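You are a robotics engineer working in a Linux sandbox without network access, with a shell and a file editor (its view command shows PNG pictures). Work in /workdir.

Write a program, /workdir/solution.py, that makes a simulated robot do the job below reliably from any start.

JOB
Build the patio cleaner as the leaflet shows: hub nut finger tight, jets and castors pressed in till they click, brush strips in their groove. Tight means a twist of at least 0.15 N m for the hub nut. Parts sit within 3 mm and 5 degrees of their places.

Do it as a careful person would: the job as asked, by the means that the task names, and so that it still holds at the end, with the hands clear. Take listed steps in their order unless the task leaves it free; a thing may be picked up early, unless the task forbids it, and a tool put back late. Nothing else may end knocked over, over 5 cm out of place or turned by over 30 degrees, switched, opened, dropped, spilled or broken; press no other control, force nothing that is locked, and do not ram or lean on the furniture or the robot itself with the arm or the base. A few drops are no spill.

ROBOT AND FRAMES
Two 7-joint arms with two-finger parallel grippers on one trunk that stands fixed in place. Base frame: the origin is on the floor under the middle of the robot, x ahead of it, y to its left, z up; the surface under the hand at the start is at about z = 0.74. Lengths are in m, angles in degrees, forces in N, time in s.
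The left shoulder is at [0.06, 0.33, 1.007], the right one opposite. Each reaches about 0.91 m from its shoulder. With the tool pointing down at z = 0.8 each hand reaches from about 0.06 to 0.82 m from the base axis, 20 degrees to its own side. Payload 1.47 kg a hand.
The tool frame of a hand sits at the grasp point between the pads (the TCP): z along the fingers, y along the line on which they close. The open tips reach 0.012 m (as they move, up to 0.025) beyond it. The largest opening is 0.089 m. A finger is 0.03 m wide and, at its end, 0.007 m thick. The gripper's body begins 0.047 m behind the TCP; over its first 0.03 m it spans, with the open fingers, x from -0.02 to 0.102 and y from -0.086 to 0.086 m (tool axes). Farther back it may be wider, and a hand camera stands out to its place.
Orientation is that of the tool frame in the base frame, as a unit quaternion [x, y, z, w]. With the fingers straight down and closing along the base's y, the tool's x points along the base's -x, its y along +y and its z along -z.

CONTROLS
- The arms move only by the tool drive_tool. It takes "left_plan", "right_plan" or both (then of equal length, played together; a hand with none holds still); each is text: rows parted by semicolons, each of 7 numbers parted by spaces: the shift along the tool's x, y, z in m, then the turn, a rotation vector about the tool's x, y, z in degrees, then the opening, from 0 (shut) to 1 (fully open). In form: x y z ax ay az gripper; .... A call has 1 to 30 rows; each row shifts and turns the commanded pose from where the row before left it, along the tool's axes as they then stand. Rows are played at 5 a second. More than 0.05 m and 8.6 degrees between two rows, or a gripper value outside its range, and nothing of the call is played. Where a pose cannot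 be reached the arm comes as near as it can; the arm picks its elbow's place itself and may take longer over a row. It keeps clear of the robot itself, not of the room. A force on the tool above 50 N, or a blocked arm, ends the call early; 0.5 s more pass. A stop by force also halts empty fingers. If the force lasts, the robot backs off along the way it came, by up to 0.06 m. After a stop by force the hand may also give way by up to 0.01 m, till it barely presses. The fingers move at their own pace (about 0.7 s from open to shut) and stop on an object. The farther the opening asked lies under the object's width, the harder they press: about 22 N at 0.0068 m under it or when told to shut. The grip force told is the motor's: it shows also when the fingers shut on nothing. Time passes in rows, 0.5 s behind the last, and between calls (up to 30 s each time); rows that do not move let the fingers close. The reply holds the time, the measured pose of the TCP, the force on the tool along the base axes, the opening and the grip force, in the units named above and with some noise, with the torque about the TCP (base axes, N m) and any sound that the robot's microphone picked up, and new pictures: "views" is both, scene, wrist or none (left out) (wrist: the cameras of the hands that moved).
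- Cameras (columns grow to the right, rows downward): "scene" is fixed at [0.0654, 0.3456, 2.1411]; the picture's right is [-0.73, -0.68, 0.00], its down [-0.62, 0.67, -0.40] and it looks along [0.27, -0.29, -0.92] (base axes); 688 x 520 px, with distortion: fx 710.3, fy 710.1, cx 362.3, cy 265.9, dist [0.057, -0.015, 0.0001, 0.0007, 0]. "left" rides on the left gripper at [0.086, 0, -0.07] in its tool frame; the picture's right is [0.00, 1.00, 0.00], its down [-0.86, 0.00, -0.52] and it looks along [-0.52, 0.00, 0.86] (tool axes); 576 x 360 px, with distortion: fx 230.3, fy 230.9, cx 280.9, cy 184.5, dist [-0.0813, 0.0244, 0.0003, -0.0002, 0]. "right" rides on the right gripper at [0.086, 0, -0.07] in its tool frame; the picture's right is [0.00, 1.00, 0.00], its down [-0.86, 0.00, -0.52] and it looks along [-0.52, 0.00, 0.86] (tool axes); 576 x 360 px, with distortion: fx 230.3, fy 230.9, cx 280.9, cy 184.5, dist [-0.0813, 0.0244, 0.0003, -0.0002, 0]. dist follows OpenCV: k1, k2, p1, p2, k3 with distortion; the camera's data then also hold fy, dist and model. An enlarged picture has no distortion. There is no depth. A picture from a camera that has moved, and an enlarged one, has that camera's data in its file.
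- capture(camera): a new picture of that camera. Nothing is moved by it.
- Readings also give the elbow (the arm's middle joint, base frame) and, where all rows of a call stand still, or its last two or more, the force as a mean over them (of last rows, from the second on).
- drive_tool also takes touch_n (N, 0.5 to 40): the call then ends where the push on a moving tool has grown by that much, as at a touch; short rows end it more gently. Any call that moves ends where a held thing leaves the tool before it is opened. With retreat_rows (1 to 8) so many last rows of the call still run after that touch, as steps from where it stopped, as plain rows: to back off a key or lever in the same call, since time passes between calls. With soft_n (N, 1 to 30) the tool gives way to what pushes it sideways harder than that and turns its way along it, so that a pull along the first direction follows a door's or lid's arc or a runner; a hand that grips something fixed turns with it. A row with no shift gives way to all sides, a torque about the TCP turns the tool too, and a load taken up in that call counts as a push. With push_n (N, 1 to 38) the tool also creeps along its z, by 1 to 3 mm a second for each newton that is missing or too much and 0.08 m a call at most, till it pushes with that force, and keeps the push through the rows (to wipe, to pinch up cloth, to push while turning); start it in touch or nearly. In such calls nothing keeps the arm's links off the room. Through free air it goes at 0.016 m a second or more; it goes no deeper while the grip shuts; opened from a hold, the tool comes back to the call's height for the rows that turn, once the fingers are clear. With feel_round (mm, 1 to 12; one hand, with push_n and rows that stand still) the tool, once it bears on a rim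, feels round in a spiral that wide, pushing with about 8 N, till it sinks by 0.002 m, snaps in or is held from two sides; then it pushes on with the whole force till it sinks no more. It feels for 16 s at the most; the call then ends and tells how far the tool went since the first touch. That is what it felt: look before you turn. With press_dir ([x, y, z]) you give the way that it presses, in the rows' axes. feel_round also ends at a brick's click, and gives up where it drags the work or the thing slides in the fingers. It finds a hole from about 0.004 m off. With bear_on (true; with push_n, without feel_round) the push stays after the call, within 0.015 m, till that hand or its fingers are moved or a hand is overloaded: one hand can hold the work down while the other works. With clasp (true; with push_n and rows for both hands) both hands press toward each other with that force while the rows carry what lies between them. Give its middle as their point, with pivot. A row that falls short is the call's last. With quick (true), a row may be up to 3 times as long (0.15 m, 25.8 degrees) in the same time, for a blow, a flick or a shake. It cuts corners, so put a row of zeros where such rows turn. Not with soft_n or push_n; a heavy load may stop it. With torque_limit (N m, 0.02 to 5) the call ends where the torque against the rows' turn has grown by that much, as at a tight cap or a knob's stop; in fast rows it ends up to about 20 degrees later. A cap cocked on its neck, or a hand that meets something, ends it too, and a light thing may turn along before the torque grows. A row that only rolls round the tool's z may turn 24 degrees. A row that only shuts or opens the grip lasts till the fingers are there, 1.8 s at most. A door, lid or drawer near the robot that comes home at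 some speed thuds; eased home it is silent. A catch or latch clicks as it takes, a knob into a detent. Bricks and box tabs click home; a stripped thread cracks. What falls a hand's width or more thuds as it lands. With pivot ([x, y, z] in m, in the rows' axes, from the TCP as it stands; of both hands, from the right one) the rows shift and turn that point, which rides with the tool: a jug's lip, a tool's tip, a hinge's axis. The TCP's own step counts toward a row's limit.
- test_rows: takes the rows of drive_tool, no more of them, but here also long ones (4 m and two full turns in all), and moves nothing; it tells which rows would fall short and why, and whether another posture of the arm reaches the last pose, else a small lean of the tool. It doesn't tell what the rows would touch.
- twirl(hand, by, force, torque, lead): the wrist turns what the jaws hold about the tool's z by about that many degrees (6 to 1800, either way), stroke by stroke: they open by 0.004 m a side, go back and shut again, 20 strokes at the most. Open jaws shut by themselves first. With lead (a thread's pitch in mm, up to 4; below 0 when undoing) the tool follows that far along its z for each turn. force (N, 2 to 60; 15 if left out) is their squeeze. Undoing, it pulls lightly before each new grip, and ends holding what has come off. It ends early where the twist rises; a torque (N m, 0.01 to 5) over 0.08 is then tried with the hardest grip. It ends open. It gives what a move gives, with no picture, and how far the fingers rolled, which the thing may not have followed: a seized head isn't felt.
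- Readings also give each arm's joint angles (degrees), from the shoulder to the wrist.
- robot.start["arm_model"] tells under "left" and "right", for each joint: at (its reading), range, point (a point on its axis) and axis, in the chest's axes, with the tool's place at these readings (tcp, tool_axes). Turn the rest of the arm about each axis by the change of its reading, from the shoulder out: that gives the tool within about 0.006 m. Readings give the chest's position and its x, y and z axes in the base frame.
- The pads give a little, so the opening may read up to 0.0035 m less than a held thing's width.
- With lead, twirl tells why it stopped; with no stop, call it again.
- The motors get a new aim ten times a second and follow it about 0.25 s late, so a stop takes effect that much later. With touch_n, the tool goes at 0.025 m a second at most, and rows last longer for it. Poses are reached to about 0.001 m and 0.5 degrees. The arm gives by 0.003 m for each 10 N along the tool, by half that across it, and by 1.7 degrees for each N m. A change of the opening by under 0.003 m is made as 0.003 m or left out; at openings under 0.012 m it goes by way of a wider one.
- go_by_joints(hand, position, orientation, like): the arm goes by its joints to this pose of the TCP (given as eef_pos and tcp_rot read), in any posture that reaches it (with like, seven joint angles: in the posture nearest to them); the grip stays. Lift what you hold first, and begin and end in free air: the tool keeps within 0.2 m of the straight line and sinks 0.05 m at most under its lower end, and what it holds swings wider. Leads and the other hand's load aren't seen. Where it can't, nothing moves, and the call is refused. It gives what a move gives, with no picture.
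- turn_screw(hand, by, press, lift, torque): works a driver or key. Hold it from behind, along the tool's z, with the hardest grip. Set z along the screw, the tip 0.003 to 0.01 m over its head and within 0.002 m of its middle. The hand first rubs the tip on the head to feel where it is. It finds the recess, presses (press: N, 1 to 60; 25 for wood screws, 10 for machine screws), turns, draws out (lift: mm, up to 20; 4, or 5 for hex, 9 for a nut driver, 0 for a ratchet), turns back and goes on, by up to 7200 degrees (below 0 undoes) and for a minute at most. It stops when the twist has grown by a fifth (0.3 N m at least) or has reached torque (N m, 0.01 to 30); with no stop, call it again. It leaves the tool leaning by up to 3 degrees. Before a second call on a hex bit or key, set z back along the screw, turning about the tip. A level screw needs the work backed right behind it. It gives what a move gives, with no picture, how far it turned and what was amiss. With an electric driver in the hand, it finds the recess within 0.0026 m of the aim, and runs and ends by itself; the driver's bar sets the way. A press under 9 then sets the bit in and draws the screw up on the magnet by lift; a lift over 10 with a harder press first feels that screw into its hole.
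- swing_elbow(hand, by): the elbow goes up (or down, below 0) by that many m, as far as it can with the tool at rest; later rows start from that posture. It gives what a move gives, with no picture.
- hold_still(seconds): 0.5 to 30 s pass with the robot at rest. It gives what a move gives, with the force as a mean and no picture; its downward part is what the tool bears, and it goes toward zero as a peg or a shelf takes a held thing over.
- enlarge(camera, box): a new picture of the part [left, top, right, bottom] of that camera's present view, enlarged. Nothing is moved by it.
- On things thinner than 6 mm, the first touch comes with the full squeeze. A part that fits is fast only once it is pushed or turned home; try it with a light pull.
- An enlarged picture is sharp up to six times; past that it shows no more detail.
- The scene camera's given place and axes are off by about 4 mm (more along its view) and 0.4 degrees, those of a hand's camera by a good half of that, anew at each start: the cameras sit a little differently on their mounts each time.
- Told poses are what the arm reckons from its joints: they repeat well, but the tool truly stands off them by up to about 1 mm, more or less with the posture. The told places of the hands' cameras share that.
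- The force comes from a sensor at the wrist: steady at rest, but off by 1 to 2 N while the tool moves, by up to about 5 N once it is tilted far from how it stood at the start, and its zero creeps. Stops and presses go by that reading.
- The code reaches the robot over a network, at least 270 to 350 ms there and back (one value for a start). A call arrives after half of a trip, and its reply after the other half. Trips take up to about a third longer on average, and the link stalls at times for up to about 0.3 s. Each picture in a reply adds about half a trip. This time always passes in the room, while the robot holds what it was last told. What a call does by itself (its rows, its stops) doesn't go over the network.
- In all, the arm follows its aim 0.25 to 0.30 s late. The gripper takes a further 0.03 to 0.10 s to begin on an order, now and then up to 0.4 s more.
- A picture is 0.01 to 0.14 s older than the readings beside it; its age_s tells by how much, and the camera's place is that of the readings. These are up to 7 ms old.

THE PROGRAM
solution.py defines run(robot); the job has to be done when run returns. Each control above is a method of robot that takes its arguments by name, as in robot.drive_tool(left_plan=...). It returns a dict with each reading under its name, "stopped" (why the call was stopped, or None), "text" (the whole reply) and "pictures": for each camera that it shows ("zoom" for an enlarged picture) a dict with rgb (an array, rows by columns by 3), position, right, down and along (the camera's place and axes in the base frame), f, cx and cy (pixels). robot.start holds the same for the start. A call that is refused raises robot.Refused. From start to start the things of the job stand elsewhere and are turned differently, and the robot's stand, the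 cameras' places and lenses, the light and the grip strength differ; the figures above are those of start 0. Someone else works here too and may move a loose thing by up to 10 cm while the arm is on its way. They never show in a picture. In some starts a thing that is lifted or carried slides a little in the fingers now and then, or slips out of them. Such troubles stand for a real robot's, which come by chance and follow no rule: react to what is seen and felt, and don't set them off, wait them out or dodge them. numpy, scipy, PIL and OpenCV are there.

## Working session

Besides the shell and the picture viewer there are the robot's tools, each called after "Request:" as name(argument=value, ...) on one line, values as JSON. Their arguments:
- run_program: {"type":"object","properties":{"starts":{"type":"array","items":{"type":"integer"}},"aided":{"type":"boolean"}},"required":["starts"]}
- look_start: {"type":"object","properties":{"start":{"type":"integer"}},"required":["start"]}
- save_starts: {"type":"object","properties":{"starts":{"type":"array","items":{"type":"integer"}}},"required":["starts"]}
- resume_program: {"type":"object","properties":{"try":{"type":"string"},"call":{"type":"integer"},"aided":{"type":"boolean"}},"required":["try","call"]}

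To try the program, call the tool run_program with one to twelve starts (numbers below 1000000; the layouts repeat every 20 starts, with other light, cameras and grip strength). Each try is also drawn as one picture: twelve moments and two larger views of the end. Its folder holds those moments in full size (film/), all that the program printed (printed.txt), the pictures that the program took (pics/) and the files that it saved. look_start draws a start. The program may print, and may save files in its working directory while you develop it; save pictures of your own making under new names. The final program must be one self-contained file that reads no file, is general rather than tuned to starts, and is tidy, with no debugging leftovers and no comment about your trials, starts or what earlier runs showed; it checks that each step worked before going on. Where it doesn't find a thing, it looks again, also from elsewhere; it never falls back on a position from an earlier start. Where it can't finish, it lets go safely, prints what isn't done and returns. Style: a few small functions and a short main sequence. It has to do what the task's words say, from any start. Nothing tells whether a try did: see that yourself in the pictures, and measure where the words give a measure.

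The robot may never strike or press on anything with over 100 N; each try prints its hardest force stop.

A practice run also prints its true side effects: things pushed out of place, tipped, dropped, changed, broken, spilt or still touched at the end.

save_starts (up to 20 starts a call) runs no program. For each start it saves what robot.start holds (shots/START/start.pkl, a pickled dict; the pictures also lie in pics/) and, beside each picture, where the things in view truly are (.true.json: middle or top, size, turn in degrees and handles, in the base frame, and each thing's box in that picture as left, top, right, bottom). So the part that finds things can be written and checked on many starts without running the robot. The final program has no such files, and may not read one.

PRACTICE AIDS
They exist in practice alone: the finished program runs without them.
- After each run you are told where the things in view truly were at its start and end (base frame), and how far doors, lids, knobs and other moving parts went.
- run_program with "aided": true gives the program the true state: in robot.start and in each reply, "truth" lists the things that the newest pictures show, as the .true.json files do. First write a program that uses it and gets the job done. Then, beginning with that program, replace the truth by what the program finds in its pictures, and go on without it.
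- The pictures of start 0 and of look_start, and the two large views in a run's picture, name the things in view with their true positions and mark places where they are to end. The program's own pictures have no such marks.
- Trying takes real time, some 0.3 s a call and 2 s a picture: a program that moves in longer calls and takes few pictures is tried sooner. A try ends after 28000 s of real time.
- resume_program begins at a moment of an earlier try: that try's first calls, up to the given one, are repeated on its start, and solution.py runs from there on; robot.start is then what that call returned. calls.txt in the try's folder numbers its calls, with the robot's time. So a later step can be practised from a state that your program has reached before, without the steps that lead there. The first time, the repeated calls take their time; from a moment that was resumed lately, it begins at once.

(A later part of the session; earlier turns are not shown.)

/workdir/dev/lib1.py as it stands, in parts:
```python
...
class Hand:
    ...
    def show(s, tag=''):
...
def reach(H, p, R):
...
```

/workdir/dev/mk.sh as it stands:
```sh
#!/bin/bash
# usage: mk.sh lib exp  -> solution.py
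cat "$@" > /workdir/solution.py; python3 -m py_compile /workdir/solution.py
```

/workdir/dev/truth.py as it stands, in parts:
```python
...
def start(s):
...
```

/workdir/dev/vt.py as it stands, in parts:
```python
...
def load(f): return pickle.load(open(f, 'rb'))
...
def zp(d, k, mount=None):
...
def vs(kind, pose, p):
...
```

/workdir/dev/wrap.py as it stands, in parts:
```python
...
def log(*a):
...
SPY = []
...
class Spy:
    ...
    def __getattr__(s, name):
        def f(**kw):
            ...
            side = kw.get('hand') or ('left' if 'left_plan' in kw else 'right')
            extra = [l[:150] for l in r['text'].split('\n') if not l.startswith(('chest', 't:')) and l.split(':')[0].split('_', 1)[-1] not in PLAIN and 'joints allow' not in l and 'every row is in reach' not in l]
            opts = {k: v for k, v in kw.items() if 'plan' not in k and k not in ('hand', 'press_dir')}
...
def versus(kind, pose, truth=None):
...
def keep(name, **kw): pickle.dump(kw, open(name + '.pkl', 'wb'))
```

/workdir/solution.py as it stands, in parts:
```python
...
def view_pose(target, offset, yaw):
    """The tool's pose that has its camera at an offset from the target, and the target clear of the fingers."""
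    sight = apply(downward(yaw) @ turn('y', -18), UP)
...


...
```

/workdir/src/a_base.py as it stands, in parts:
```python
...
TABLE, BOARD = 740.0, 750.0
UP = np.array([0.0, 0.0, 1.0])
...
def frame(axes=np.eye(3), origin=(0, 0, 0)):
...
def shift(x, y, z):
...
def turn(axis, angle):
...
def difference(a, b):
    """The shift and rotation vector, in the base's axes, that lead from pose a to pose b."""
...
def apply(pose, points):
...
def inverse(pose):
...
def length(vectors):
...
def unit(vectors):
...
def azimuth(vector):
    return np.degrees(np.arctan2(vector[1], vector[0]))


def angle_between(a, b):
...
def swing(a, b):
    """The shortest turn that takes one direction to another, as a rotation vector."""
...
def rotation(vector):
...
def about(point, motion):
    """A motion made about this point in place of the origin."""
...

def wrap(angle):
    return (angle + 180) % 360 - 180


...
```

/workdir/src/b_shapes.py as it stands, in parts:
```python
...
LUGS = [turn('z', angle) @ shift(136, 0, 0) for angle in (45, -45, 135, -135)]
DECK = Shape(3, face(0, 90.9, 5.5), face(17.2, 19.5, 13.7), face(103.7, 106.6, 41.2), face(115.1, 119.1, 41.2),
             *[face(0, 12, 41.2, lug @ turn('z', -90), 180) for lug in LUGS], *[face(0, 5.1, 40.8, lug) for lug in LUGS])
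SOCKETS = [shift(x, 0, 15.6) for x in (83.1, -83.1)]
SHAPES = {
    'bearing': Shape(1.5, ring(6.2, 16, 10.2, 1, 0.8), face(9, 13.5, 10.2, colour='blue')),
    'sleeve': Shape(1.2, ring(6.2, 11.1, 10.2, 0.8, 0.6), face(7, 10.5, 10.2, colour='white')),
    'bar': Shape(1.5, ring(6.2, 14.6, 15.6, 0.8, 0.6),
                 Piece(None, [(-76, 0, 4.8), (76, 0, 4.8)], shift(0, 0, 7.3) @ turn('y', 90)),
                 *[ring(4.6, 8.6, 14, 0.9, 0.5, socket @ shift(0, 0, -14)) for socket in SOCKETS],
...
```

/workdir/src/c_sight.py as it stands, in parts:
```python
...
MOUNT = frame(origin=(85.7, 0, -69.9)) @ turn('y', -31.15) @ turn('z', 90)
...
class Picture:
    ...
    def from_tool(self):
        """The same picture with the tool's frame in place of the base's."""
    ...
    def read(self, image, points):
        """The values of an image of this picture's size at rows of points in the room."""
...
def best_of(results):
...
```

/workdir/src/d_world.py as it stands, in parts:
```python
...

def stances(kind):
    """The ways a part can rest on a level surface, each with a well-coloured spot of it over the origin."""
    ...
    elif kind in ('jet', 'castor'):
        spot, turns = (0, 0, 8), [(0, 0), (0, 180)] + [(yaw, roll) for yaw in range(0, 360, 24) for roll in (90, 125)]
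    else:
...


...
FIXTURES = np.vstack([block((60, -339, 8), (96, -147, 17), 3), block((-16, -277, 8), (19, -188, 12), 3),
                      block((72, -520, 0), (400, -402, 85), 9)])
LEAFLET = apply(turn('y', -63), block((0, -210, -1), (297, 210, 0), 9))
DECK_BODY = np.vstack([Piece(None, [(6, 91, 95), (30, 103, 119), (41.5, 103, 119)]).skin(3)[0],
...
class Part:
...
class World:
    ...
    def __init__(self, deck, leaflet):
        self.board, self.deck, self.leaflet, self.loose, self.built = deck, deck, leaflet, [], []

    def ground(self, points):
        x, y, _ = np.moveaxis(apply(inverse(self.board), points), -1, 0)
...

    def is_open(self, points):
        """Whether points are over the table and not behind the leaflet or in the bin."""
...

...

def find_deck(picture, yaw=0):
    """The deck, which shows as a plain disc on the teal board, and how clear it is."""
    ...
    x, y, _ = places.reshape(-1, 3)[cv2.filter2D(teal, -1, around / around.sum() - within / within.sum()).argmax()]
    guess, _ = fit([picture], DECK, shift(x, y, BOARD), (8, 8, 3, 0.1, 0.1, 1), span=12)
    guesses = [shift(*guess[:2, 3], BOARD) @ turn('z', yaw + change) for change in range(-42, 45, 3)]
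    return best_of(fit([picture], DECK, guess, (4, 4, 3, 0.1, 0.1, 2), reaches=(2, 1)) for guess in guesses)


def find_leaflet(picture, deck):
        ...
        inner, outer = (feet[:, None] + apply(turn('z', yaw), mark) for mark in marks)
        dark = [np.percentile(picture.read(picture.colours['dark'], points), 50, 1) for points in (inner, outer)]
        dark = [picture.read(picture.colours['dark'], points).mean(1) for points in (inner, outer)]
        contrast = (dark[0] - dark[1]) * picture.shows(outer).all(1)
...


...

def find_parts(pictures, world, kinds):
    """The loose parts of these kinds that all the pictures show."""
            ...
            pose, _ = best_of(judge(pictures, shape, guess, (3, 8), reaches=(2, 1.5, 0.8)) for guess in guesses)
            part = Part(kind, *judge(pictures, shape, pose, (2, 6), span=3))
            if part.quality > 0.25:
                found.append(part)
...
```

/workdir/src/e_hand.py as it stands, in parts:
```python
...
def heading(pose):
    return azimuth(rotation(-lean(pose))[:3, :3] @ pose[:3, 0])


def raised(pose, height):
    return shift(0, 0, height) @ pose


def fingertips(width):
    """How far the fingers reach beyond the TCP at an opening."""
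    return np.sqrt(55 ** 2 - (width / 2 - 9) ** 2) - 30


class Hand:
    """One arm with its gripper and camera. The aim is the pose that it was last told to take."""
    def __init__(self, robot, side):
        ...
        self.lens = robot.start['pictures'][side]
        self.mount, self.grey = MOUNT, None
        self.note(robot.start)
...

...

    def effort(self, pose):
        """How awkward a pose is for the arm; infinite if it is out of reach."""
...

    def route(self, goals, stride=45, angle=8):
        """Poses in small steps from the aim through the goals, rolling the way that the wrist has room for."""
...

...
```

View /workdir/pics/a.png

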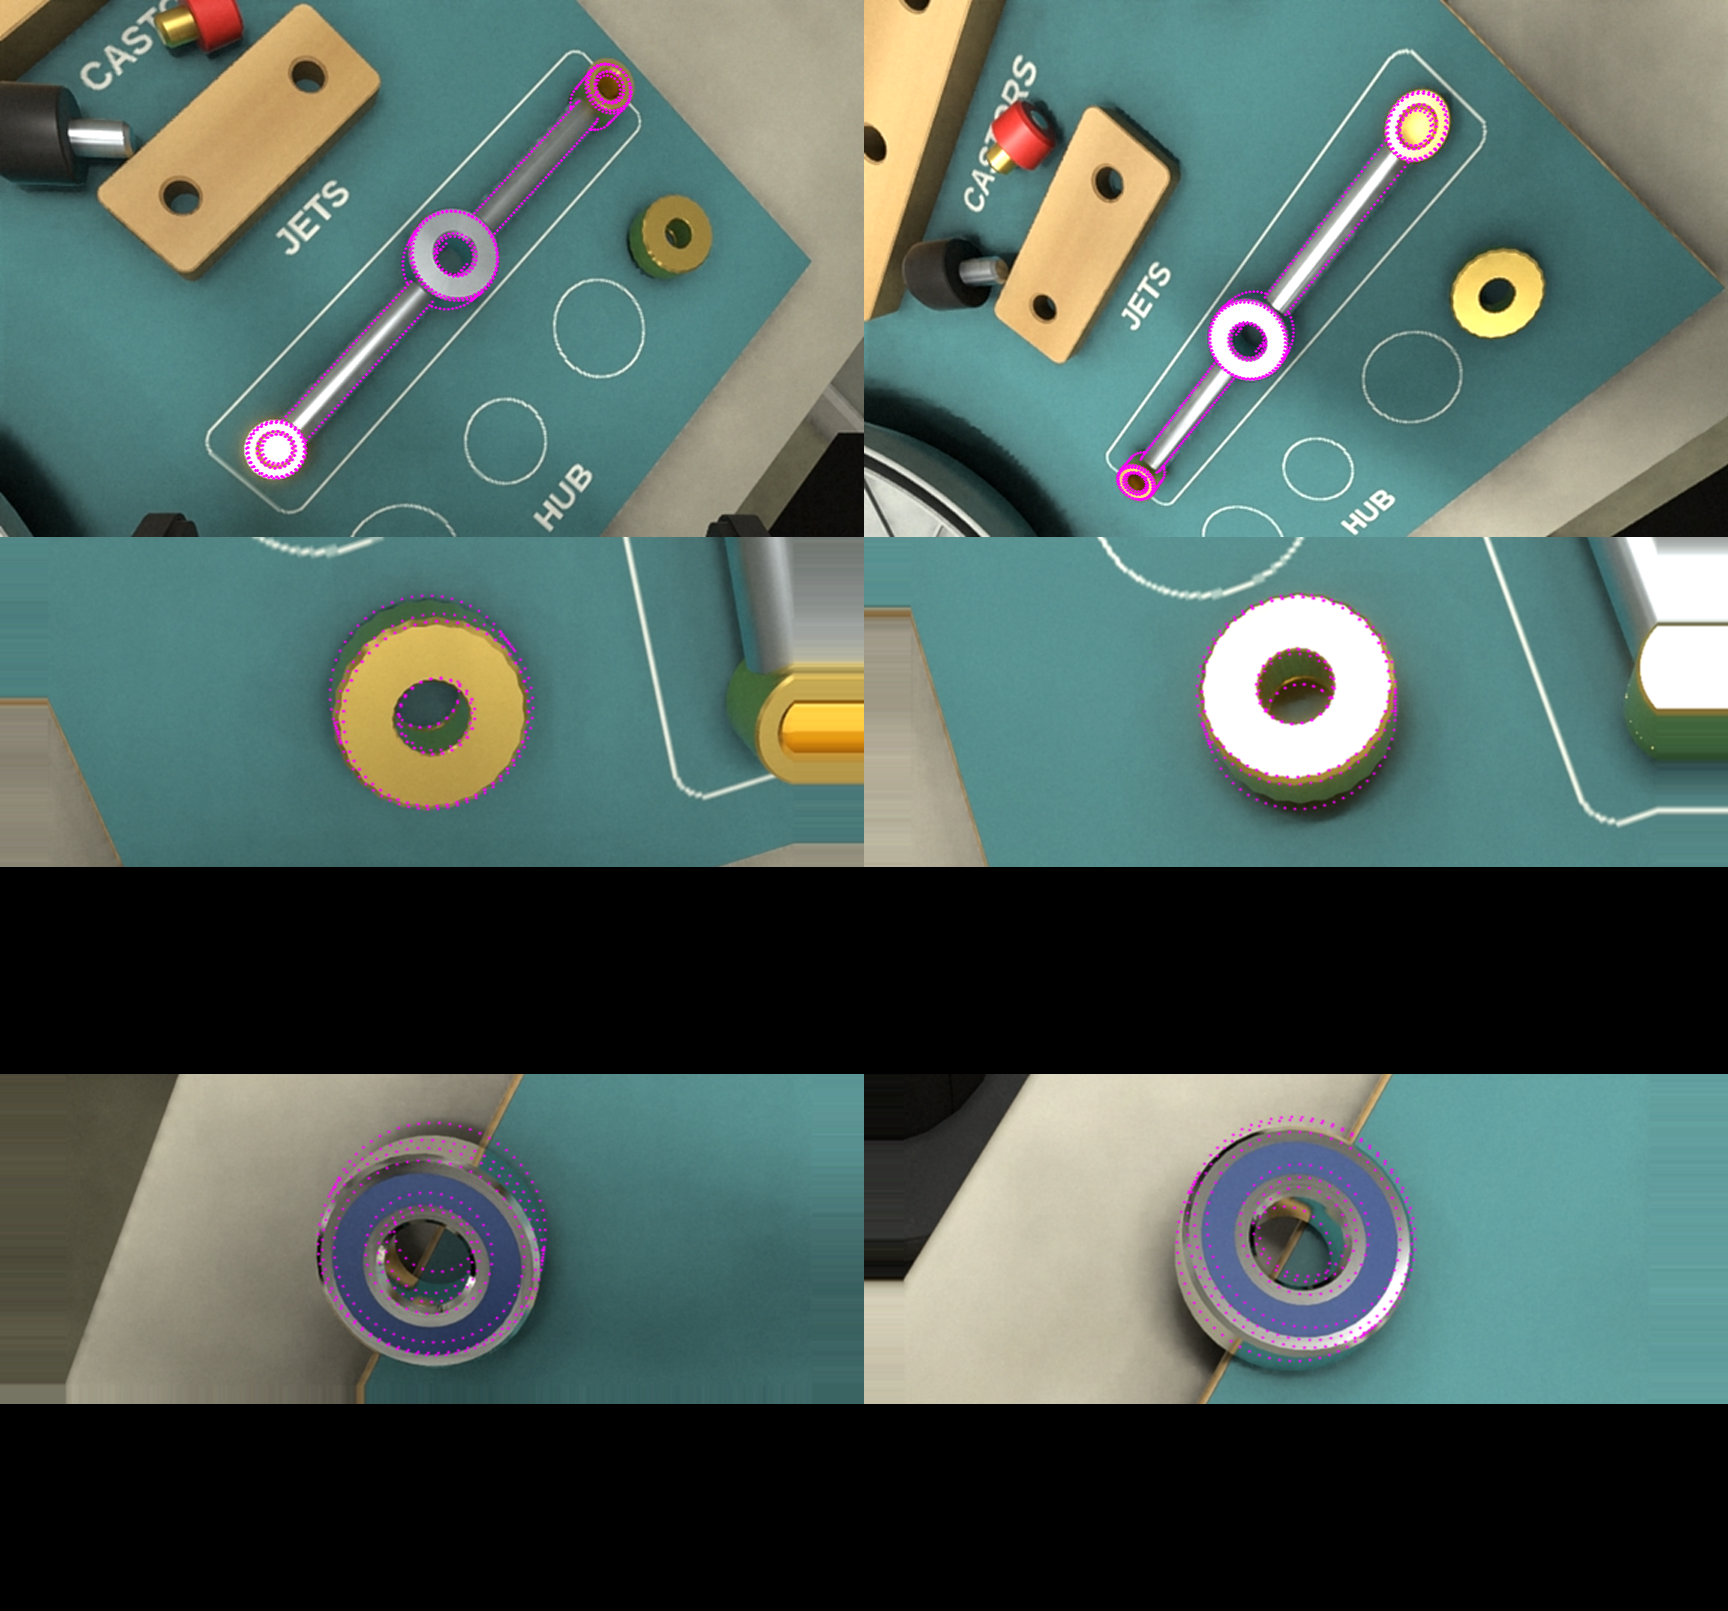

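```bash
cd /workdir; python3 - <<'E'
s=open('src/a_base.py').read()
s=s.replace("return np.degrees(np.arctan2(vector[1], vector[0]))","return np.degrees(np.arctan2(vector[..., 1], vector[..., 0]))")
s=s.replace('''def wrap(angle):''','''def raised(pose, height):
    return shift(0, 0, height) @ pose


def around(centre, x, y, z=0):
    """The corners of a box with these half sizes."""
    return centre + np.array(list(itertools.product((-x, x), (-y, y), (-z, z))))


def wrap(angle):''')
open('src/a_base.py','w').write(s)
s=open('src/e_hand.py').read()
s=s.replace('''    return azimuth(rotation(-lean(pose))[:3, :3] @ pose[:3, 0])


def raised(pose, height):
    return shift(0, 0, height) @ pose
''','''    """The yaw that a tool would have if it were set upright by the shortest way."""
    return np.degrees(np.arctan2(pose[..., 1, 0] + pose[..., 0, 1], pose[..., 0, 0] - pose[..., 1, 1]))
''')
a=s.index('    def effort'); b=s.index('    def route')
s=s[:a]+'''    def effort(self, poses):
        """How awkward poses are for the arm; infinite where they are out of reach."""
        axis, arm = poses[..., :3, 2], poses[..., :3, 3] - self.shoulder
        stretch = length(arm - 246.8 * axis - 76 * unit(np.cross(axis, np.cross(arm, axis))))
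        roll, slant = np.abs(wrap(heading(poses) - azimuth(arm))), angle_between(axis, -UP)
        effort = (slant / 25) ** 2 + slant / 30 + (roll / 90) ** 2 + np.maximum(np.abs(stretch - 395) - 195, 0) / 10
        return np.where((stretch > 635) | (roll > 140) | (slant > 73), np.inf, effort)

'''+s[b:]
s=s.replace("self.mount, self.grey = MOUNT, None","self.mount, self.grey, self.load = MOUNT, None, np.zeros((0, 3))")
open('src/e_hand.py','w').write(s)

s=open('src/d_world.py').read()
s=s.replace("block((72, -520, 0), (400, -402, 85), 9)","block((72, -620, 0), (400, -402, 85), 4.5)").replace("(297, 210, 0), 9))","(297, 210, 0), 4.5))")
s=s.replace("for roll in (90, 125)]","for roll in (LYING[kind], 125)]")
s=s.replace("def stances(kind):","LYING = {'jet': 93, 'castor': 90}\n\n\ndef stances(kind):")
s=s.replace("""        self.board, self.deck, self.leaflet, self.loose, self.built = deck, deck, leaflet, [], []
""","""        self.board, self.deck, self.leaflet, self.loose, self.built = deck, deck, leaflet, [], []
        self.floor = self.ground(np.moveaxis(np.mgrid[:1100, -800:800, :1], 0, -1)[:, :, 0]).astype(np.float32)
""")
s=s.replace("""    def is_open(self, points):""","""    def rested(self, part):
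        \"\"\"The pose nearest to a part's own in which it lies level on the ground.\"\"\"
        axis, middle = part.pose[:3, 2], part.cloud.mean(0)
        tilt = min((0, LYING.get(part.kind, 90), 180), key=lambda tilt: abs(tilt - angle_between(axis, UP)))
        level = rotation(unit(swing(UP, axis)) * (tilt - angle_between(axis, UP)))
        pose = about(middle, level) @ part.pose
        return raised(pose, self.ground(middle) - apply(pose, part.shape.cloud)[:, 2].min())

    def is_open(self, points):""")
s=s.replace("""    guess, _ = fit([picture], DECK, shift(x, y, BOARD), (8, 8, 3, 0.1, 0.1, 1), span=12)
    guesses = [shift(*guess[:2, 3], BOARD) @ turn('z', yaw + change) for change in range(-42, 45, 3)]
    return best_of(fit([picture], DECK, guess, (4, 4, 3, 0.1, 0.1, 2), reaches=(2, 1)) for guess in guesses)
""","""    guess, _ = fit([picture], DECK, shift(x, y, BOARD), (8, 8, 3, 0.1, 0.1, 1), span=12)
    pose, clear = spin_fit([picture], DECK, guess @ turn('z', yaw), range(-42, 45, 3))
    return shift(*pose[:2, 3], BOARD) @ turn('z', azimuth(pose[:3, 0])), clear
""")
s=s.replace("def find_deck(",'''def spin_fit(pictures, shape, guess, yaws):
    """Fits a level thing that may have been turned by about one of these angles."""
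    pose, _ = best_of(fit(pictures, shape, guess @ turn('z', yaw), (2, 2, 1, 0.1, 0.1, 2), reaches=(2, 1)) for yaw in yaws)
    return fit(pictures, shape, pose, (2, 2, 1, 0.1, 0.1, 2))


def find_deck(''')
s=s.replace("""        dark = [np.percentile(picture.read(picture.colours['dark'], points), 50, 1) for points in (inner, outer)]
""","")
s=s.replace("""            part = Part(kind, *judge(pictures, shape, pose, (2, 6), span=3))
""","""            part = refine(pictures, world, kind, pose)
""")
s=s.replace("def find_parts(",'''def slid(kind, pose):
    """The pose, and for a strip the others along its arc, which look much alike."""
    return [pose @ about((0, -111, 0), turn('z', angle)) for angle in ((0, -3, 3, -6, 6, -9, 9) if kind == 'strip' else (0,))]


def refine(pictures, world, kind, guess):
    """The part that fits best near a guess; it lies level on the ground unless the pictures speak against that."""
    shape = SHAPES[kind]
    guess, _ = best_of(judge(pictures, shape, pose, (2, 3), reaches=(2, 1)) for pose in slid(kind, guess))
    free = Part(kind, *judge(pictures, shape, guess, (2, 6), span=3))
    level = Part(kind, *judge(pictures, shape, world.rested(free), (2, 2, 0.3, 0.2, 0.2, 6), span=3))
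    return level if level.quality > 0.92 * free.quality else free


def find_parts(''')
open('src/d_world.py','w').write(s)
E
cat > src/f_plan.py <<'E'


# ---------------------------------------------------------------- room for the hand

def hull(low, high, pitch):
    return np.vstack([block(low, high, pitch), -block(np.negative(high), np.negative(low), pitch)])


def gripper_skin(opening, width):
    """Points on the gripper, and on the room that its fingers sweep as they shut to a width."""
    tip, inner, outer = fingertips(width), width / 2, opening / 2
    half = np.vstack([hull((-15, inner, tip - 15), (15, outer + 7, tip), 4), hull((-15, inner, tip - 42), (15, outer + 13, tip - 15), 9),
                      hull((-26, 4, -80), (26, outer + 45, tip - 42), 12), hull((-58, 6, -150), (44, 51, -72), 18),
                      hull((38, 5, -112), (118, 24, -52), 12), hull((-72, 14, -330), (72, 72, -145), 36)])
    half = np.unique(half.round(2), axis=0)
    return np.vstack([half, half * (1, -1, 1)])


class Room:
    """The heights of everything on the table, grown sideways by several margins."""
    COSTS = {1: np.inf, 2: 5, 4: 1.5, 8: 0.5}

    def __init__(self, world, without=None):
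        points, heights = world.obstacles(without), world.floor.copy()
        np.maximum.at(heights.ravel(), self.cells(points), points[:, 2].astype(np.float32))
        heights = cv2.morphologyEx(heights, cv2.MORPH_CLOSE, np.ones((5, 5)))
        self.heights = [cv2.dilate(heights, cv2.getStructuringElement(cv2.MORPH_ELLIPSE, (2 * margin + 1,) * 2)).ravel()
                        for margin in self.COSTS]

    @staticmethod
    def cells(points):
        return np.rint(points[..., 0]).clip(0, 1099).astype(int) * 1600 + np.rint(points[..., 1] + 800).clip(0, 1599).astype(int)

    def tightness(self, poses, skin, lift=1.3):
        """A cost for each pose that grows as the skin nears things sideways; infinite where it meets them."""
        points = np.einsum('nij,mj->nmi', poses[:, :3, :3], skin, optimize=True) + poses[:, None, :3, 3]
        cells, lowest = self.cells(points), points[..., 2] - lift
        return np.sum([np.where((heights[cells] > lowest).any(1), cost, 0)
                       for heights, cost in zip(self.heights, self.COSTS.values())], 0)


def travel(hand, world, goal):
    """Goes up, across and down to a pose, no higher than it has to, and comes to rest there."""
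    room, skin = Room(world), np.vstack([gripper_skin(hand.width, hand.width), hand.load])
    for height in range(860, 1100, 20):
        ways = [raised(pose, max(height - pose[2, 3], 0)) for pose in (hand.aim, goal)]
        across = hand.route(ways, 20)[len(hand.route(ways[:1], 20)) - 1:]
        if not room.tightness(np.array(across), skin, 12).any():
            break
    arrived = hand.drive(hand.route([*ways, goal]) + [goal] * 2)
    if hand.reply[hand.side + '_elbow'][2] < 1.15 and not hand.reply['stopped']:
        hand.call(hand.robot.swing_elbow, by=0.3)
        arrived = hand.drive(hand.route([goal]) + [goal] * 2)
    return arrived


def view_pose(target, offset, yaw):
    """The tool's pose that has its camera at an offset from the target, and the target clear of the fingers."""
    sight = apply(downward(yaw) @ turn('y', -18), UP)
    return shift(*target + offset) @ rotation(swing(sight, -offset)) @ downward(yaw) @ shift(*-MOUNT[:3, 3])


def look(hand, world, subjects, offsets, yaws=range(-135, 136, 45)):
    """For each subject (some points), pictures from these offsets, or from as near as the arm and the room allow."""
    target = (subjects[0].min(0) + subjects[0].max(0)) / 2
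    outward = unit((target - hand.shoulder) * (1, 1, 0))
    pulls = np.repeat([0, -60, 60, 120, 180, 260], len(yaws))
    poses = np.array([[view_pose(target, offset - pull * outward, yaw) for offset in offsets] for pull, yaw in zip(pulls, itertools.cycle(yaws))])
    room, skin = Room(world), np.vstack([gripper_skin(hand.width, hand.width), hand.load])
    costs = np.abs(pulls) / 15 + sum(hand.effort(views) + 3 * room.tightness(views, skin, 20) for views in poses.swapaxes(0, 1))
    pictures = []
    for pose in poses[costs.argmin()]:
        travel(hand, world, pose)
        pictures.append([hand.picture(points) for points in subjects])
    return list(zip(*pictures))


# ---------------------------------------------------------------- ways to hold a part

GRIPPED = {'bearing': (5, 32), 'sleeve': (5, 22.2), 'bar': (7, 29.2), 'nut': (6, 28.2),
           'jet': (7, 17.8), 'castor': (11, 25.6), 'strip': (21, 7.6)}
PLAY = 10


def pinches(part):
    """The width to grip, and frames in the part whose y axis the fingers can close along, each with a cost."""
    height, width = GRIPPED[part.kind]
    up = part.pose[2, :3]
    if part.kind not in ('bar', 'strip'):
        return width, [(0, turn('z', azimuth(up) + yaw) @ shift(0, 0, height)) for yaw in range(0, 360, 15)]
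    top = part.shape.cloud[:, 2].max()
    if abs(up[1]) > abs(up[2]):
        return top, [(0, shift(0, 0, top / 2) @ turn('x', roll)) for roll in (90, -90)]
    return width, [(abs(arc) / 12, about((0, -111, 0), turn('z', arc)) @ shift(0, 0, height) @ turn('z', yaw))
                   for arc in ((0, -10, 10, -20, 20) if part.kind == 'strip' else (0,)) for yaw in (0, 180)]


def grasps(part):
    """The width to grip, tool poses that hold the part, and a cost for each that grows with the risk of a slip."""
    width, frames = pinches(part)
    steepest = 30 if part.kind in ('bar', 'strip') or part.pose[2, 2] > 0.95 else 70
    poses, costs = [], []
    for cost, pinch in frames:
        _, across, _, middle = (part.pose @ pinch)[:3].T
        if abs(across[2]) < 0.5:
            along = unit(across * across[2] - UP)
            level = frame(np.c_[np.cross(across, along), across, along], middle)
            for slant in range(-steepest, steepest + 1, 10):
                leaning = level @ turn('y', slant)
                for side, depth in itertools.product((0, -5, 5, -10, 10), (8, 5.5, 3)):
                    poses.append(leaning @ shift(side, 0, depth - fingertips(width)))
                    costs.append(cost + (side / 8) ** 2 + (8 - depth) / 4)
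    return width, np.array(poses).reshape(-1, 4, 4), np.array(costs)


def transfers(hand, room, part, targets, extra=0):
    """Ways for a hand to take a part to one of the targets, the easiest first: the grasp and the target."""
    width, poses, costs = grasps(part)
    skin = gripper_skin(width + PLAY, width)
    costs = costs + hand.effort(poses)
    for chunk in np.array_split(np.flatnonzero(costs < np.inf), 10):
        costs[chunk] += room.tightness(poses[chunk], skin)
    best = np.argsort(costs)[:min(300, np.sum(costs < np.inf))]
    ends = targets[None] @ (inverse(part.pose) @ poses[best])[:, None]
    totals = (costs[best, None] + hand.effort(ends) + extra).ravel()
    order = np.argsort(totals)[:min(12000, np.sum(totals < np.inf))]
    for first in range(0, len(order), 400):
        chunk = order[first:first + 400]
        totals[chunk] += room.tightness(ends.reshape(-1, 4, 4)[chunk], skin)
        for index in sorted(chunk[totals[chunk] < np.inf], key=lambda index: totals[index]):
            yield poses[best[index // len(targets)]], targets[index % len(targets)]


def lay_downs(world, part):
    """Free, level places to put a part down for a new grip, and a cost for each."""
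    spots = apply(world.board, np.mgrid[-130:111:30, -450:451:30, :1].reshape(3, -1).T)
    middle = part.cloud.mean(0)
    radius = length(part.cloud - middle).max()
    gaps = cKDTree(world.obstacles(part)[:, :2]).query(spots[:, :2])[0] - radius
    level = np.ptp([world.ground(spots + corner) for corner in around(0, radius + 5, radius + 5)], axis=0) == 0
    costs = np.maximum(60 - gaps, 0) / 10 + length(spots - world.deck[:3, 3] + (80, 0, 0)) / 200 + np.where(level & (gaps > 12), 0, 99)
    spots[:, 2] = world.ground(spots)
    resting = [(0, world.rested(part))]
    if part.kind in ('bar', 'strip') and abs(part.pose[2, 2]) < 0.7:
        resting = [(abs(tilt) / 8 + drop / 2, raised(turn('x', tilt), drop)) for tilt in (-35, -25, 25, 35) for drop in (0, 4, 8, 12)]
    targets, extra = [], []
    for cost, pose in resting:
        cloud = apply(pose, part.shape.cloud)
        pose = shift(*-cloud.mean(0)[:2], 0.5 + (pose[2, 3] if len(resting) > 1 else 0) - cloud[:, 2].min()) @ pose
        for index, yaw in itertools.product(np.argsort(costs)[:10], range(0, 360, 30)):
            targets.append(shift(*spots[index]) @ turn('z', yaw) @ pose)
            extra.append(cost + costs[index])
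    return np.array(targets), np.array(extra)
E
cat > src/g_job.py <<'E'


# ---------------------------------------------------------------- looking around

STEREO = np.array([(0, 75, 200), (0, -75, 200)])


def park(hand):
    if length(hand.aim[:3, 3] - hand.rest[:3, 3]) > 20:
        hand.move(raised(hand.aim, max(0, 960 - hand.aim[2, 3])), hand.rest)
        hand.call(hand.robot.swing_elbow, by=0.3)


def find_workplace(hand):
    """Finds the deck and the leaflet, from one place after another; None if they don't show."""
    for x, y in ((520, 0), (480, 80), (560, -80)):
        target = np.array([x, y, BOARD])
        hand.move(view_pose(target, np.array([-40, 60, 450]), -20))
        deck, clear = find_deck(hand.picture(around(target, 170, 240)))
        if clear > 0.3:
            target = deck[:3, 3] + (240, 0, 70)
            hand.move(view_pose(target, np.array([-270, 60 + y, 340]), -10))
            leaflet, contrast = find_leaflet(hand.picture(around(target, 110, 290, 60)), deck)
            if contrast > 0.25:
                return World(deck, leaflet)


def take_turn(hand, world):
    """Parks the other hand; on a hand's first turn, its camera is calibrated on the deck."""
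    park(hand.other)
    if hand.grey is None:
        bearing, deck = azimuth(world.deck[:3, 3] - hand.shoulder), around(world.deck[:3, 3] + 40 * UP, 100, 100)
        pictures = [look(hand, world, [deck], [apply(turn('z', bearing + roll), (out, 0, 250))], [bearing + roll])[0][0]
                    for roll, out in ((-100, 80), (0, -30), (100, 80))]
        hand.mount, hand.grey, world.deck, _ = calibrate(pictures, world.deck)


def nearest_first(hands, place):
    return sorted(hands, key=lambda hand: length(place - hand.shoulder) + 100 * (hand.side == 'left'))


def scan(hands, world, places, sideways=0):
    """Looks for the missing kinds of parts on a patch of the table round each place."""
    for place in places:
        hand = nearest_first(hands, place)[0]
        take_turn(hand, world)
        offset = (world.deck[:3, 3] - place) * (0.25, 0.1, 0) + (0, sideways, 330)
        pictures, = look(hand, world, [around(place, 110, 185)], [offset], [0])
        world.add(find_parts(pictures, world, [kind for kind in STANCES if free_seats(world, kind) or kind == 'jet']))


def survey(hands, world, sideways=0):
    world.loose = []
    patches = [(x, y, 0) for y, way in ((300, 1), (0, -1), (-300, 1)) for x in (-120, 50, 220)[::way]]
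    scan(hands, world, apply(world.board, patches), sideways)


def search_round(hands, world, place):
    scan(hands, world, [(place[0] + step, place[1], BOARD) * np.ones(3) for step in (60, -60)])


def room_of(points, margin):
    return np.vstack([points[::7] + corner for corner in around(0, margin, margin)])


def inspect(hand, world, part):
    """The part as two close views show it; None if it isn't there."""
    pictures, = look(hand, world, [room_of(part.cloud, 12)], STEREO)
    found = [refine(pictures, world, part.kind, part.pose)]
    found += find_parts(pictures, world, [part.kind])
    found = [other for other in found if length(other.cloud.mean(0) - part.cloud.mean(0)) < 25 and other.quality > 0.38]
    return max(found, key=lambda other: other.quality, default=None)


def deck_room(world):
    return apply(world.deck, np.vstack([DECK.cloud[::40], around(58 * UP, 6, 6)]))


def follow_deck(world, pictures, yaws=(0,)):
    """Brings the poses of the deck and of the bar on it up to date; tells whether the deck was where expected."""
    guess, _ = fit(pictures, DECK, world.deck, (3, 3, 1, 0.1, 0.1, 1), span=4)
    pose, clear = spin_fit(pictures, DECK, guess, yaws)
    if clear < 0.3:
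        return False
    world.deck = shift(*pose[:3, 3]) @ turn('z', azimuth(pose[:3, 0]))
    world.deck[2, 3] = np.clip(pose[2, 3], BOARD - 1.5, BOARD + 1.5)
    for bar in world.built:
        if bar.kind == 'bar' and free_seats(world, 'jet'):
            spins = range(-90, 90, 3) if len(yaws) > 1 else (0,)
            pose, _ = spin_fit(pictures, bar.shape, world.deck @ bar.pose, spins)
            bar.pose = SEATS['bar'][0] @ turn('z', azimuth((inverse(world.deck @ SEATS['bar'][0]) @ pose)[:3, 0]))
    return True


def refind_deck(hand, world):
    for height in (260, 330, 420):
        pictures, = look(hand, world, [around(world.deck[:3, 3], height / 2, height / 2)], [np.array([-30, 0, height])])
        if follow_deck(world, pictures, range(-24, 25, 3)):
            return True
        pose, clear = find_deck(pictures[0], azimuth(world.deck[:3, 0]))
        if clear > 0.3:
            world.deck = pose
    return False


# ---------------------------------------------------------------- where the parts go

SEATS = {'bearing': [shift(0, 0, 10)], 'sleeve': [shift(0, 0, 20.2)], 'bar': [shift(0, 0, 30.4) @ turn('z', 90)],
         'nut': [shift(0, 0, 46.5)], 'castor': [lug @ shift(0, 0, 41.3) for lug in LUGS],
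         'strip': [turn('z', angle) @ shift(0, 111, 34) for angle in range(0, 360, 90)]}
# How far over its seat a part meets the deck, and how far over it the part is let go.
ENTRY = {'bearing': (48, 3.5), 'sleeve': (38, 2), 'bar': (28, 2), 'nut': (12, 9.5), 'jet': (10.3, 4.5), 'castor': (15.1, 4), 'strip': (7.3, 0)}


def free_seats(world, kind):
    """The poses, in the deck's frame, that still lack a part of this kind."""
    seats = SEATS.get(kind) or [bar.pose @ socket for bar in world.built if bar.kind == 'bar' for socket in SOCKETS]
    return [seat for seat in seats if not any(part.kind == kind and length(part.place - seat[:3, 3]) < 60 for part in world.built)]


def release_poses(world, kind):
    spins = range(0, 360, {'strip': 360, 'bar': 180}.get(kind, 15))
    return np.array([raised(world.deck @ seat @ turn('z', spin), ENTRY[kind][1]) for seat in free_seats(world, kind) for spin in spins])


def choose_transfer(hands, world, part):
    """A hand and a grasp that take the part to a seat, or else to a place from which it can be taken there."""
    room, seats = Room(world, part), release_poses(world, part.kind)
    spots, extra = lay_downs(world, part)
    verdicts = {}

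    def leads_on(target):
        key = target.tobytes()
        if key not in verdicts and len(verdicts) < 12:
            laid = Part(part.kind, world.rested(Part(part.kind, target)))
            verdicts[key] = any(next(transfers(hand, room, laid, seats), None) for hand in hands)
        return verdicts.get(key, True)

    for direct in (True, False):
        for hand in nearest_first(hands, part.place):
            ways = transfers(hand, room, part, *((seats,) if direct else (spots, extra)))
            ways = (way for way in ways if direct or leads_on(way[1]))
            for grasp, target in itertools.islice(ways, 0, 40, 4):
                take_turn(hand, world)
                end = target @ inverse(part.pose) @ grasp
                if hand.can_reach(raised(grasp, 90), grasp, raised(grasp, 90), raised(end, 60), end):
                    return hand, grasp, None if direct else target
    return None, None, None


# ---------------------------------------------------------------- handling

def holding(hand, width):
    return abs(hand.width - width) < 3.5


def let_go(hand, world):
    """Opens the fingers a little and draws them out."""
    hand.grip(hand.width + PLAY - 2)
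    hand.load = np.zeros((0, 3))
    hand.move(raised(hand.aim, 15), stride=8)
    hand.move(raised(hand.aim, 40))


def pick(hand, world, part, grasp):
    """Takes the part; gives its pose in the tool's frame, or None."""
    width, held = pinches(part)[0], inverse(grasp) @ part.pose
    hand.grip(width + PLAY)
    travel(hand, world, raised(grasp, 45))
    pictures = [hand.picture(room_of(part.cloud, 6))]
    pose, clear = fit(pictures, part.shape, part.pose, (1, 1, 0.4, 0.5, 0.5, 2), span=2)
    if clear < 0.3:
        return None
    grasp = pose @ inverse(held)
    hand.move(raised(grasp, 28))
    if not hand.move(grasp, touch_n=4) and hand.aim[2, 3] > grasp[2, 3] + 2:
        hand.move(raised(hand.aim, 50))
        return None
    hand.grip(0)
    held, hand.load = inverse(hand.aim) @ pose, apply(held, part.shape.cloud[::5])
    if not holding(hand, width):
        let_go(hand, world)
        return None
    hand.move(raised(hand.aim, 12), stride=6)
    return held


def measure_held(hand, kind, guess):
    """The pose of the held part in the tool's frame, and how clear it is."""
    shape, pivot = SHAPES[kind], np.array([0, 0, fingertips(hand.width) - 6])
    pictures = [hand.picture(apply(hand.aim, room_of(apply(guess, shape.cloud), 6))).from_tool()]
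    doubt, span = (2, 0.3, 2, 1.5, 4, 2), 0 if kind in ('strip', 'bar') else 3
    results = [fit(pictures, shape, about(pivot, turn('y', angle)) @ pose, doubt, span) + (angle,)
               for angle in (0, -5, 5, -10, 10, -15, 15) for pose in slid(kind, guess)[:3]]
    pose, clear, _ = max(results, key=lambda result: result[1] - 0.001 * abs(result[2]))
    return fit(pictures, shape, pose, doubt, reaches=(0.8, 0.5, 0.4))


def line_up(hand, world, kind, held):
    """Brings the held part over a free seat; gives the tool's pose for letting it go, or None."""
    width, rise, measured = hand.width, ENTRY[kind][0] - ENTRY[kind][1] + 15, False
    for _ in range(6):
        ends = release_poses(world, kind) @ inverse(held)
        costs = hand.effort(ends) + np.minimum(Room(world).tightness(ends, gripper_skin(width + PLAY - 2, width)), 20)
        changes = np.array([length(difference(hand.aim, raised(end, rise))) for end in ends])
        best = np.argmin(costs + measured * np.minimum(changes, 30) / 5)
        if measured and changes[best] < 10:
            return ends[best]
        travel(hand, world, raised(ends[best], rise))
        if not holding(hand, width):
            return None
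        held, clear = measure_held(hand, kind, held)
        hand.load = apply(held, SHAPES[kind].cloud[::5])
        steep = apply(hand.aim, MOUNT[:3, 3])[2] > BOARD + 110
        measured = not steep or follow_deck(world, [hand.picture(deck_room(world))])
        if not measured:
            refind_deck(hand, world)


def lower_in(hand, kind, end):
    """Lowers the held part onto its seat, feeling for the way in if it catches; tells whether it got there."""
    depth = ENTRY[kind][0] - ENTRY[kind][1]
    hand.drive(hand.route([raised(end, depth + 4)]) + [raised(end, depth + 4)])
    hand.move(raised(end, -2 * (kind in ('nut', 'strip'))), stride=2.5, touch_n=4)
    if hand.aim[2, 3] > end[2, 3] + 2 and hand.width > 3:
        hand.push(8, 1, feel_round=3)
    return hand.aim[2, 3] < end[2, 3] + 2


def upright_over(hand, world, point, opening, slants=(0,)):
    """The easiest pose of the tool with its fingertips on a point."""
    outward = azimuth(point - hand.shoulder)
    poses = np.array([shift(*point) @ turn('z', outward) @ turn('y', -slant) @ downward(roll) @ shift(0, 0, -fingertips(opening))
                      for slant in slants for roll in range(-90, 91, 30)])
    return poses[np.argmin(hand.effort(poses))]


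def screw_down(hand, world):
    """Runs the nut down the spindle; tells whether it came tight."""
    width = hand.width
    hand.grip(width + PLAY)
    hand.load = np.zeros((0, 3))
    hand.move(upright_over(hand, world, apply(world.deck @ SEATS['nut'][0], (ENTRY['nut'][1] + 3) * UP), width), stride=4)
    for _ in range(5):
        hand.call(hand.robot.twirl, by=720, force=15, torque=0.25, lead=1.5)
        if hand.reply['stopped']:
            break
    tight, hand.opening = 'torque' in str(hand.reply['stopped']), hand.width
    hand.move(raised(hand.aim, 50))
    return tight


def press_home(hand, world, top):
    """Presses with the shut fingertips on the top of a part; tells whether it clicked."""
    hand.grip(0)
    pose = upright_over(hand, world, top, 0, (0, 10, 20))
    travel(hand, world, raised(pose, 12))
    hand.move(raised(pose, -1), stride=3, touch_n=3)
    clicked = 'click' in hand.reply['text']
    for force in (15, 22, 29, 36):
        clicked = clicked or hand.push(force, 1.5)
    hand.move(raised(hand.aim, 30))
    return clicked


def seat_error(hand, world, kind, seat):
    """The part as it shows on its seat, and by how many mm and degrees it is off."""
    shape = SHAPES[kind]
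    hand.grip(FULL_OPENING)
    close, wide = look(hand, world, [room_of(apply(world.deck @ seat, shape.cloud), 14), deck_room(world)], STEREO)
    follow_deck(world, wide, range(-24, 25, 3)) or refind_deck(hand, world)
    pose = world.deck @ seat
    guesses = [pose @ turn('z', yaw) for yaw in range(-30, 31, 3)] if kind == 'bar' else [pose, raised(pose, 4)]
    part = Part(kind, *best_of(fit(close, shape, guess, (2, 3), span=2) for guess in guesses))
    return part, length(part.place - pose[:3, 3]), angle_between(part.pose[:3, 2], UP)


def fasten(hand, world, kind, held):
    """Puts the held part on a seat, makes it fast and checks it."""
    for _ in range(3):
        end = line_up(hand, world, kind, held)
        if end is None or lower_in(hand, kind, end):
            break
        hand.move(raised(hand.aim, 15))
    if end is None:
        return False
    seat = min(free_seats(world, kind), key=lambda seat: length(apply(world.deck, seat[:3, 3]) - end[:3, 3]))
    if kind == 'nut':
        fast = screw_down(hand, world)
    else:
        let_go(hand, world)
        fast = kind not in LYING or press_home(hand, world, apply(world.deck @ seat, SHAPES[kind].cloud[:, 2].max() * UP))
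    part, offset, tilt = seat_error(hand, world, kind, seat)
    if part.quality > 0.3 and offset < 3 and tilt < 5:
        world.built.append(Part(kind, inverse(world.deck) @ part.pose if kind == 'bar' else seat))
        return True
    return False


def lay_down(hand, world, kind, held, target):
    width = hand.width
    travel(hand, world, raised(target @ inverse(held), 30))
    if not holding(hand, width):
        return False
    end = target @ inverse(measure_held(hand, kind, held)[0])
    hand.move(raised(end, 8))
    hand.move(end, stride=3, touch_n=3)
    hand.grip(width + PLAY - 2)
    hand.move(hand.aim @ shift(0, 0, -20), stride=5)
    hand.load = np.zeros((0, 3))
    hand.move(raised(hand.aim, 40))
    world.add([Part(kind, world.rested(Part(kind, target)))])
    return True


def install(hands, world, kind):
    """Builds in one more part of this kind; tells whether that worked."""
    for attempt in range(10):
        known = [part for part in world.loose if part.kind == kind]
        if not known:
            survey(hands, world, (70, -70)[attempt % 2])
            continue
        sighted = known[0]
        hand = nearest_first(hands, sighted.place)[0]
        take_turn(hand, world)
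        hand.grip(FULL_OPENING)
        part = inspect(hand, world, sighted)
        world.loose.remove(sighted)
        if part is None:
            search_round(hands, world, sighted.place)
            continue
        hand, grasp, spot = choose_transfer(hands, world, part)
        if hand is None:
            part.quality = 0.2
            world.add([part])
            continue
        held = pick(hand, world, part, grasp)
        if held is not None and spot is not None and lay_down(hand, world, kind, held, spot):
            continue
        if held is not None and spot is None and fasten(hand, world, kind, held):
            return True
        hand.load = np.zeros((0, 3))
        place = hand.aim[:3, 3]
        hand.grip(FULL_OPENING)
        search_round(hands, world, place)
    return False


def run(robot):
    left, right = hands = Hand(robot, 'left'), Hand(robot, 'right')
    left.other, right.other = right, left
    park(right)
    park(left)
    world = find_workplace(left)
    survey(hands, world)
    for kind, count in COUNTS.items():
        for _ in range(count):
            if not install(hands, world, kind):
                print('Not done:', kind)
    park(left)
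    park(right)
E
cat > dev/trace.py <<'E'


_PREV = {}
def trace(name, show):
    f = globals()[name]
    def g(*a, **k):
        t0 = time.process_time(); r = f(*a, **k)
        try: msg = show(r, *a, **k)
        except Exception as e: msg = 'SHOWERR %r' % e
        if msg is not None: log('%s z%d #%d [%.0fs]' % (name, SPY[0].k, SPY[0].n, time.process_time() - t0), msg)
        return r
    globals()[name] = g
def state(world): return dict(deck=world.deck, board=world.board, leaflet=world.leaflet, loose=[(p.kind, p.pose, p.quality) for p in world.loose], built=[(p.kind, p.pose, p.quality) for p in world.built])
def _toolstr(h, T): return '%s %s lean %.0f cam%+.0f roll %.0f' % (h.side[0], T[:3, 3].round().astype(int), angle_between(T[:3, 2], -UP), np.degrees(np.arcsin(T[2, 0])), wrap(heading(T) - azimuth(T[:3, 3] - h.shoulder)))
def _insp(r, h, w, p):
    keep('insp%03d' % (SPY[0].k - 1), kind=p.kind, pose=p.pose, **state(w))
    return 'NONE for %s %s q%.2f' % (p.kind, p.place.round(), p.quality) if r is None else '%s q%.2f' % (versus(r.kind, r.pose), r.quality)
def _fp(r, pics, w, kinds):
    if len(pics) == 1: keep('tile%03d' % pics[0].k, **state(w))
def _mh(r, h, kind, g):
    keep('held%03d' % SPY[0].k, kind=kind, guess=g, pose=r[0], width=h.width)
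    return '%s q%.2f slide %s' % (versus(kind, h.aim @ r[0]), r[1], difference(g, r[0]))
_fit = fit
def fit(*a, **k):
    _PREV['fit'] = _fit(*a, **k); return _PREV['fit']
trace('find_workplace', lambda r, h: r and '%s %s %.0f' % (r.deck[:2, 3], r.leaflet[:2, 3], azimuth(r.leaflet[:3, 0])))
trace('calibrate', lambda r, *a: '%s res %.2f %s' % (difference(MOUNT, r[0]), r[3], versus('deck', r[2])))
trace('find_parts', _fp)
trace('scan', lambda r, h, w, *a: ' '.join('%s(%d,%d)%.2f' % (p.kind[:3], *p.place[:2], p.quality) for p in w.loose))
trace('inspect', _insp)
trace('choose_transfer', lambda r, hs, w, p: 'NONE' if r[0] is None else _toolstr(r[0], r[1]) + ' in hand %s' % apply(inverse(r[1]) @ p.pose, GRIPPED[p.kind][0] * UP) + ('' if r[2] is None else ' RELAY %s' % r[2][:3, 3]))
trace('pick', lambda r, h, w, p, g: '%s w%.1f fit q%.2f d %s' % ('FAILED' if r is None else 'ok', h.width, _PREV['fit'][1], difference(p.pose, _PREV['fit'][0])))
trace('measure_held', _mh)
trace('follow_deck', lambda r, w, pics, *a: (keep('deck%03d' % pics[-1].k, ks=[p.k for p in pics], **state(w)), '%s %s' % (r, versus('deck', w.deck, pics[-1].truth)))[1])
trace('line_up', lambda r, h, *a: 'LOST' if r is None else _toolstr(h, r))
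trace('lower_in', lambda r, h, k, end: '%s off %s' % (r, h.aim[:3, 3] - end[:3, 3]))
trace('press_home', lambda r, *a: r)
trace('screw_down', lambda r, *a: r)
trace('seat_error', lambda r, h, w, k, s: '%s q%.2f offset %.1f tilt %.1f' % (versus(k, r[0].pose), r[0].quality, r[1], r[2]))
trace('travel', lambda r, h, w, g: None if r else 'SHORT %s miss %s q %s' % (_toolstr(h, g), difference(g, h.pose), np.round(h.reply[h.side + '_joint angles']).astype(int)))
def _inst(r, hs, w, k):
    keep('state%04d' % SPY[0].n, cal=[(h.mount, h.grey) for h in hs], **state(w)); return '======== %s %s' % (k, r)
trace('install', _inst)
_run = run
def run(robot):
    try: _run(Spy(robot))
    except Exception:
        import traceback; log(traceback.format_exc()); raise
E
sed -i "s/and 'joints allow' not in l/and 'joints allow' not in l and 'mean force' not in l/" dev/wrap.py
dev/mk.sh src/[a-g]_*.py dev/wrap.py dev/trace.py
cat > dev/t12.py <<'E'
exec(open('/workdir/dev/vt.py').read())
for f in sorted(glob.glob('/workdir/src/[e-g]_*.py')): exec(compile(open(f).read(), f, 'exec'))
class R: start=load('/workdir/shots/15/start.pkl')
L,H=Hand(R,'left'),Hand(R,'right')
d='008_start15'; st=load(f'/workdir/runs/{d}/insp024.pkl'); W=World(shift(445,-100,750),st['leaflet'])
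mr=calibrate([zp(d,k) for k in (15,16,17)],shift(445,-100,750))[0]; ml=calibrate([zp(d,k) for k in (3,4,5)],shift(445,-100,750))[0]
for f in sorted(glob.glob(f'/workdir/runs/{d}/insp*.pkl')):
    k=int(f[-7:-4]); st=load(f); P=[zp(d,j,ml if k<15 else mr) for j in (k,k+1)]; t0=time.time()
    F=find_parts(P,W,[st['kind']]); W.add(F)
    for p in F: print(k,p.kind,'%.2f'%p.quality,vs(p.kind,p.pose,P[0]),'%.1fs'%(time.time()-t0))
W.built=[Part('bar',SEATS['bar'][0])]
print(len(gripper_skin(30,20)))
for p in W.loose:
    if p.kind=='bar': W.built=[]
    else: W.built=[Part('bar',SEATS['bar'][0])]*(p.kind not in('bearing','sleeve'))
    t0=time.time(); room=Room(W,p); t1=time.time(); h=nearest_first((L,H),p.place)[0]
    for T in ((release_poses(W,p.kind),),lay_downs(W,p)):
        w=next(transfers(h,room,p,*T),None)
        if w: e=w[1]@inverse(p.pose)@w[0]; print(p.kind,p.place.round(),h.side,'lean %.0f %.0f'%(angle_between(w[0][:3,2],-UP),angle_between(e[:3,2],-UP)),'cam %.1f %.1f'%(w[0][2,0],e[2,0]),apply(inverse(w[0])@p.pose,GRIPPED[p.kind][0]*UP).round(1),w[1][:3,3].round(),'%.1f %.1fs'%(t1-t0,time.time()-t1)); break
        else: print(p.kind,p.place.round(),'none','%.1fs'%(time.time()-t1))
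E
python3 dev/t12.py
```

```text
9 strip 0.61 err [0.5 0.5 0.5] tilt 2.1/0 yaw -90.3/-90 3.4s
9 strip 0.59 err [ 0.1 -0.1  0.5] tilt 1.8/0 yaw -80.6/-81 3.4s
9 strip 0.53 err [ 0.5  0.2 -0.3] tilt 0.1/0 yaw -90.1/-90 3.4s
11 strip 0.60 err [ 0.3 -0.1 -0.2] tilt 0.1/0 yaw -90.2/-90 1.4s
11 strip 0.47 err [-0.   0.3 -0.2] tilt 0.2/0 yaw -90.0/-90 1.4s
13 strip 0.61 err [-0.3 -0.1  0.1] tilt 90.2/91 yaw 107.4/108 1.2s
24 nut 0.63 err [-0.8  0.1  1.9] tilt 3.4/0 yaw 0.4/-34 0.3s
26 sleeve 0.67 err [-0.9  0.5  1.1] tilt 0.0/0 yaw 44.5/-161 0.3s
28 castor 0.63 err [-0.1 -0.6  0.1] tilt 90.0/90 yaw -97.8/82 1.1s
30 castor 0.62 err [-0.8 -0.4 -0.6] tilt 90.0/90 yaw -24.5/156 1.2s
34 jet 0.67 err [-1.3 -0.2  0.7] tilt 92.9/93 yaw 19.8/5 0.7s
36 jet 0.63 err [-0.5 -0.8  0.4] tilt 93.0/93 yaw -19.2/176 0.6s
38 bearing 0.72 err [ 0.5 -2.4 -0.1] tilt 0.1/0 yaw 45.7/-100 0.3s
40 bar 0.43 err [ 0.2 -1.2  0.2] tilt 0.0/0 yaw -90.2/-90 2.3s
42 castor 0.55 err [-0.7 -1.9 -1. ] tilt 89.9/90 yaw 157.2/158 1.2s
1546
bearing [ 271. -224.  750.] right lean 0 0 cam 0.0 0.0 [-0.   0.  21.6] [ 445. -100.  764.] 0.0 0.2s
sleeve [ 450. -435.  751.] right lean 0 0 cam 0.0 -0.0 [ 5. -0. 22.] [ 445. -100.  772.] 0.0 0.1s
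jet [ 568. -302.  760.] right lean 40 53 cam -0.6 0.8 [10. -0. 22.] [445. -17. 800.] 0.0 0.1s
nut [ 323. -415.  752.] right lean 2 3 cam 0.0 0.1 [ 0.  -0.  19.3] [ 445. -100.  806.] 0.0 0.1s
jet [ 481. -348.  759.] none 0.1s
jet [ 481. -348.  759.] none 0.2s
castor [ 609. -254.  753.] none 0.1s
castor [ 609. -254.  753.] right lean 20 20 cam 0.3 0.3 [-5.  -0.  16.9] [346. 299. 753.] 0.0 0.2s
castor [ 571. -365.  763.] none 0.1s
castor [ 571. -365.  763.] none 0.3s
strip [598. 225. 767.] none 0.1s
strip [598. 225. 767.] left lean 0 55 cam 0.0 -0.0 [-0.  -5.5 16.6] [375. 335. 764.] 0.0 0.7s
strip [470. 140. 751.] left lean 2 1 cam 0.0 -0.0 [-0.   0.  16.8] [ 556. -100.  784.] 0.0 0.1s
strip [297. 155. 751.] left lean 2 0 cam 0.0 -0.0 [ 0.   0.  16.8] [ 556. -100.  784.] 0.0 0.1s
castor [ 479. -441.  763.] none 0.1s
castor [ 479. -441.  763.] none 0.3s
strip [408. 140. 750.] left lean 0 0 cam -0.0 -0.0 [ 0.   0.  16.8] [ 556. -100.  784.] 0.0 0.1s
bar [ 377. -351.  750.] right lean 0 0 cam 0.0 0.0 [ 0.  -0.  19.2] [ 445. -100.  782.] 0.0 0.0s
```

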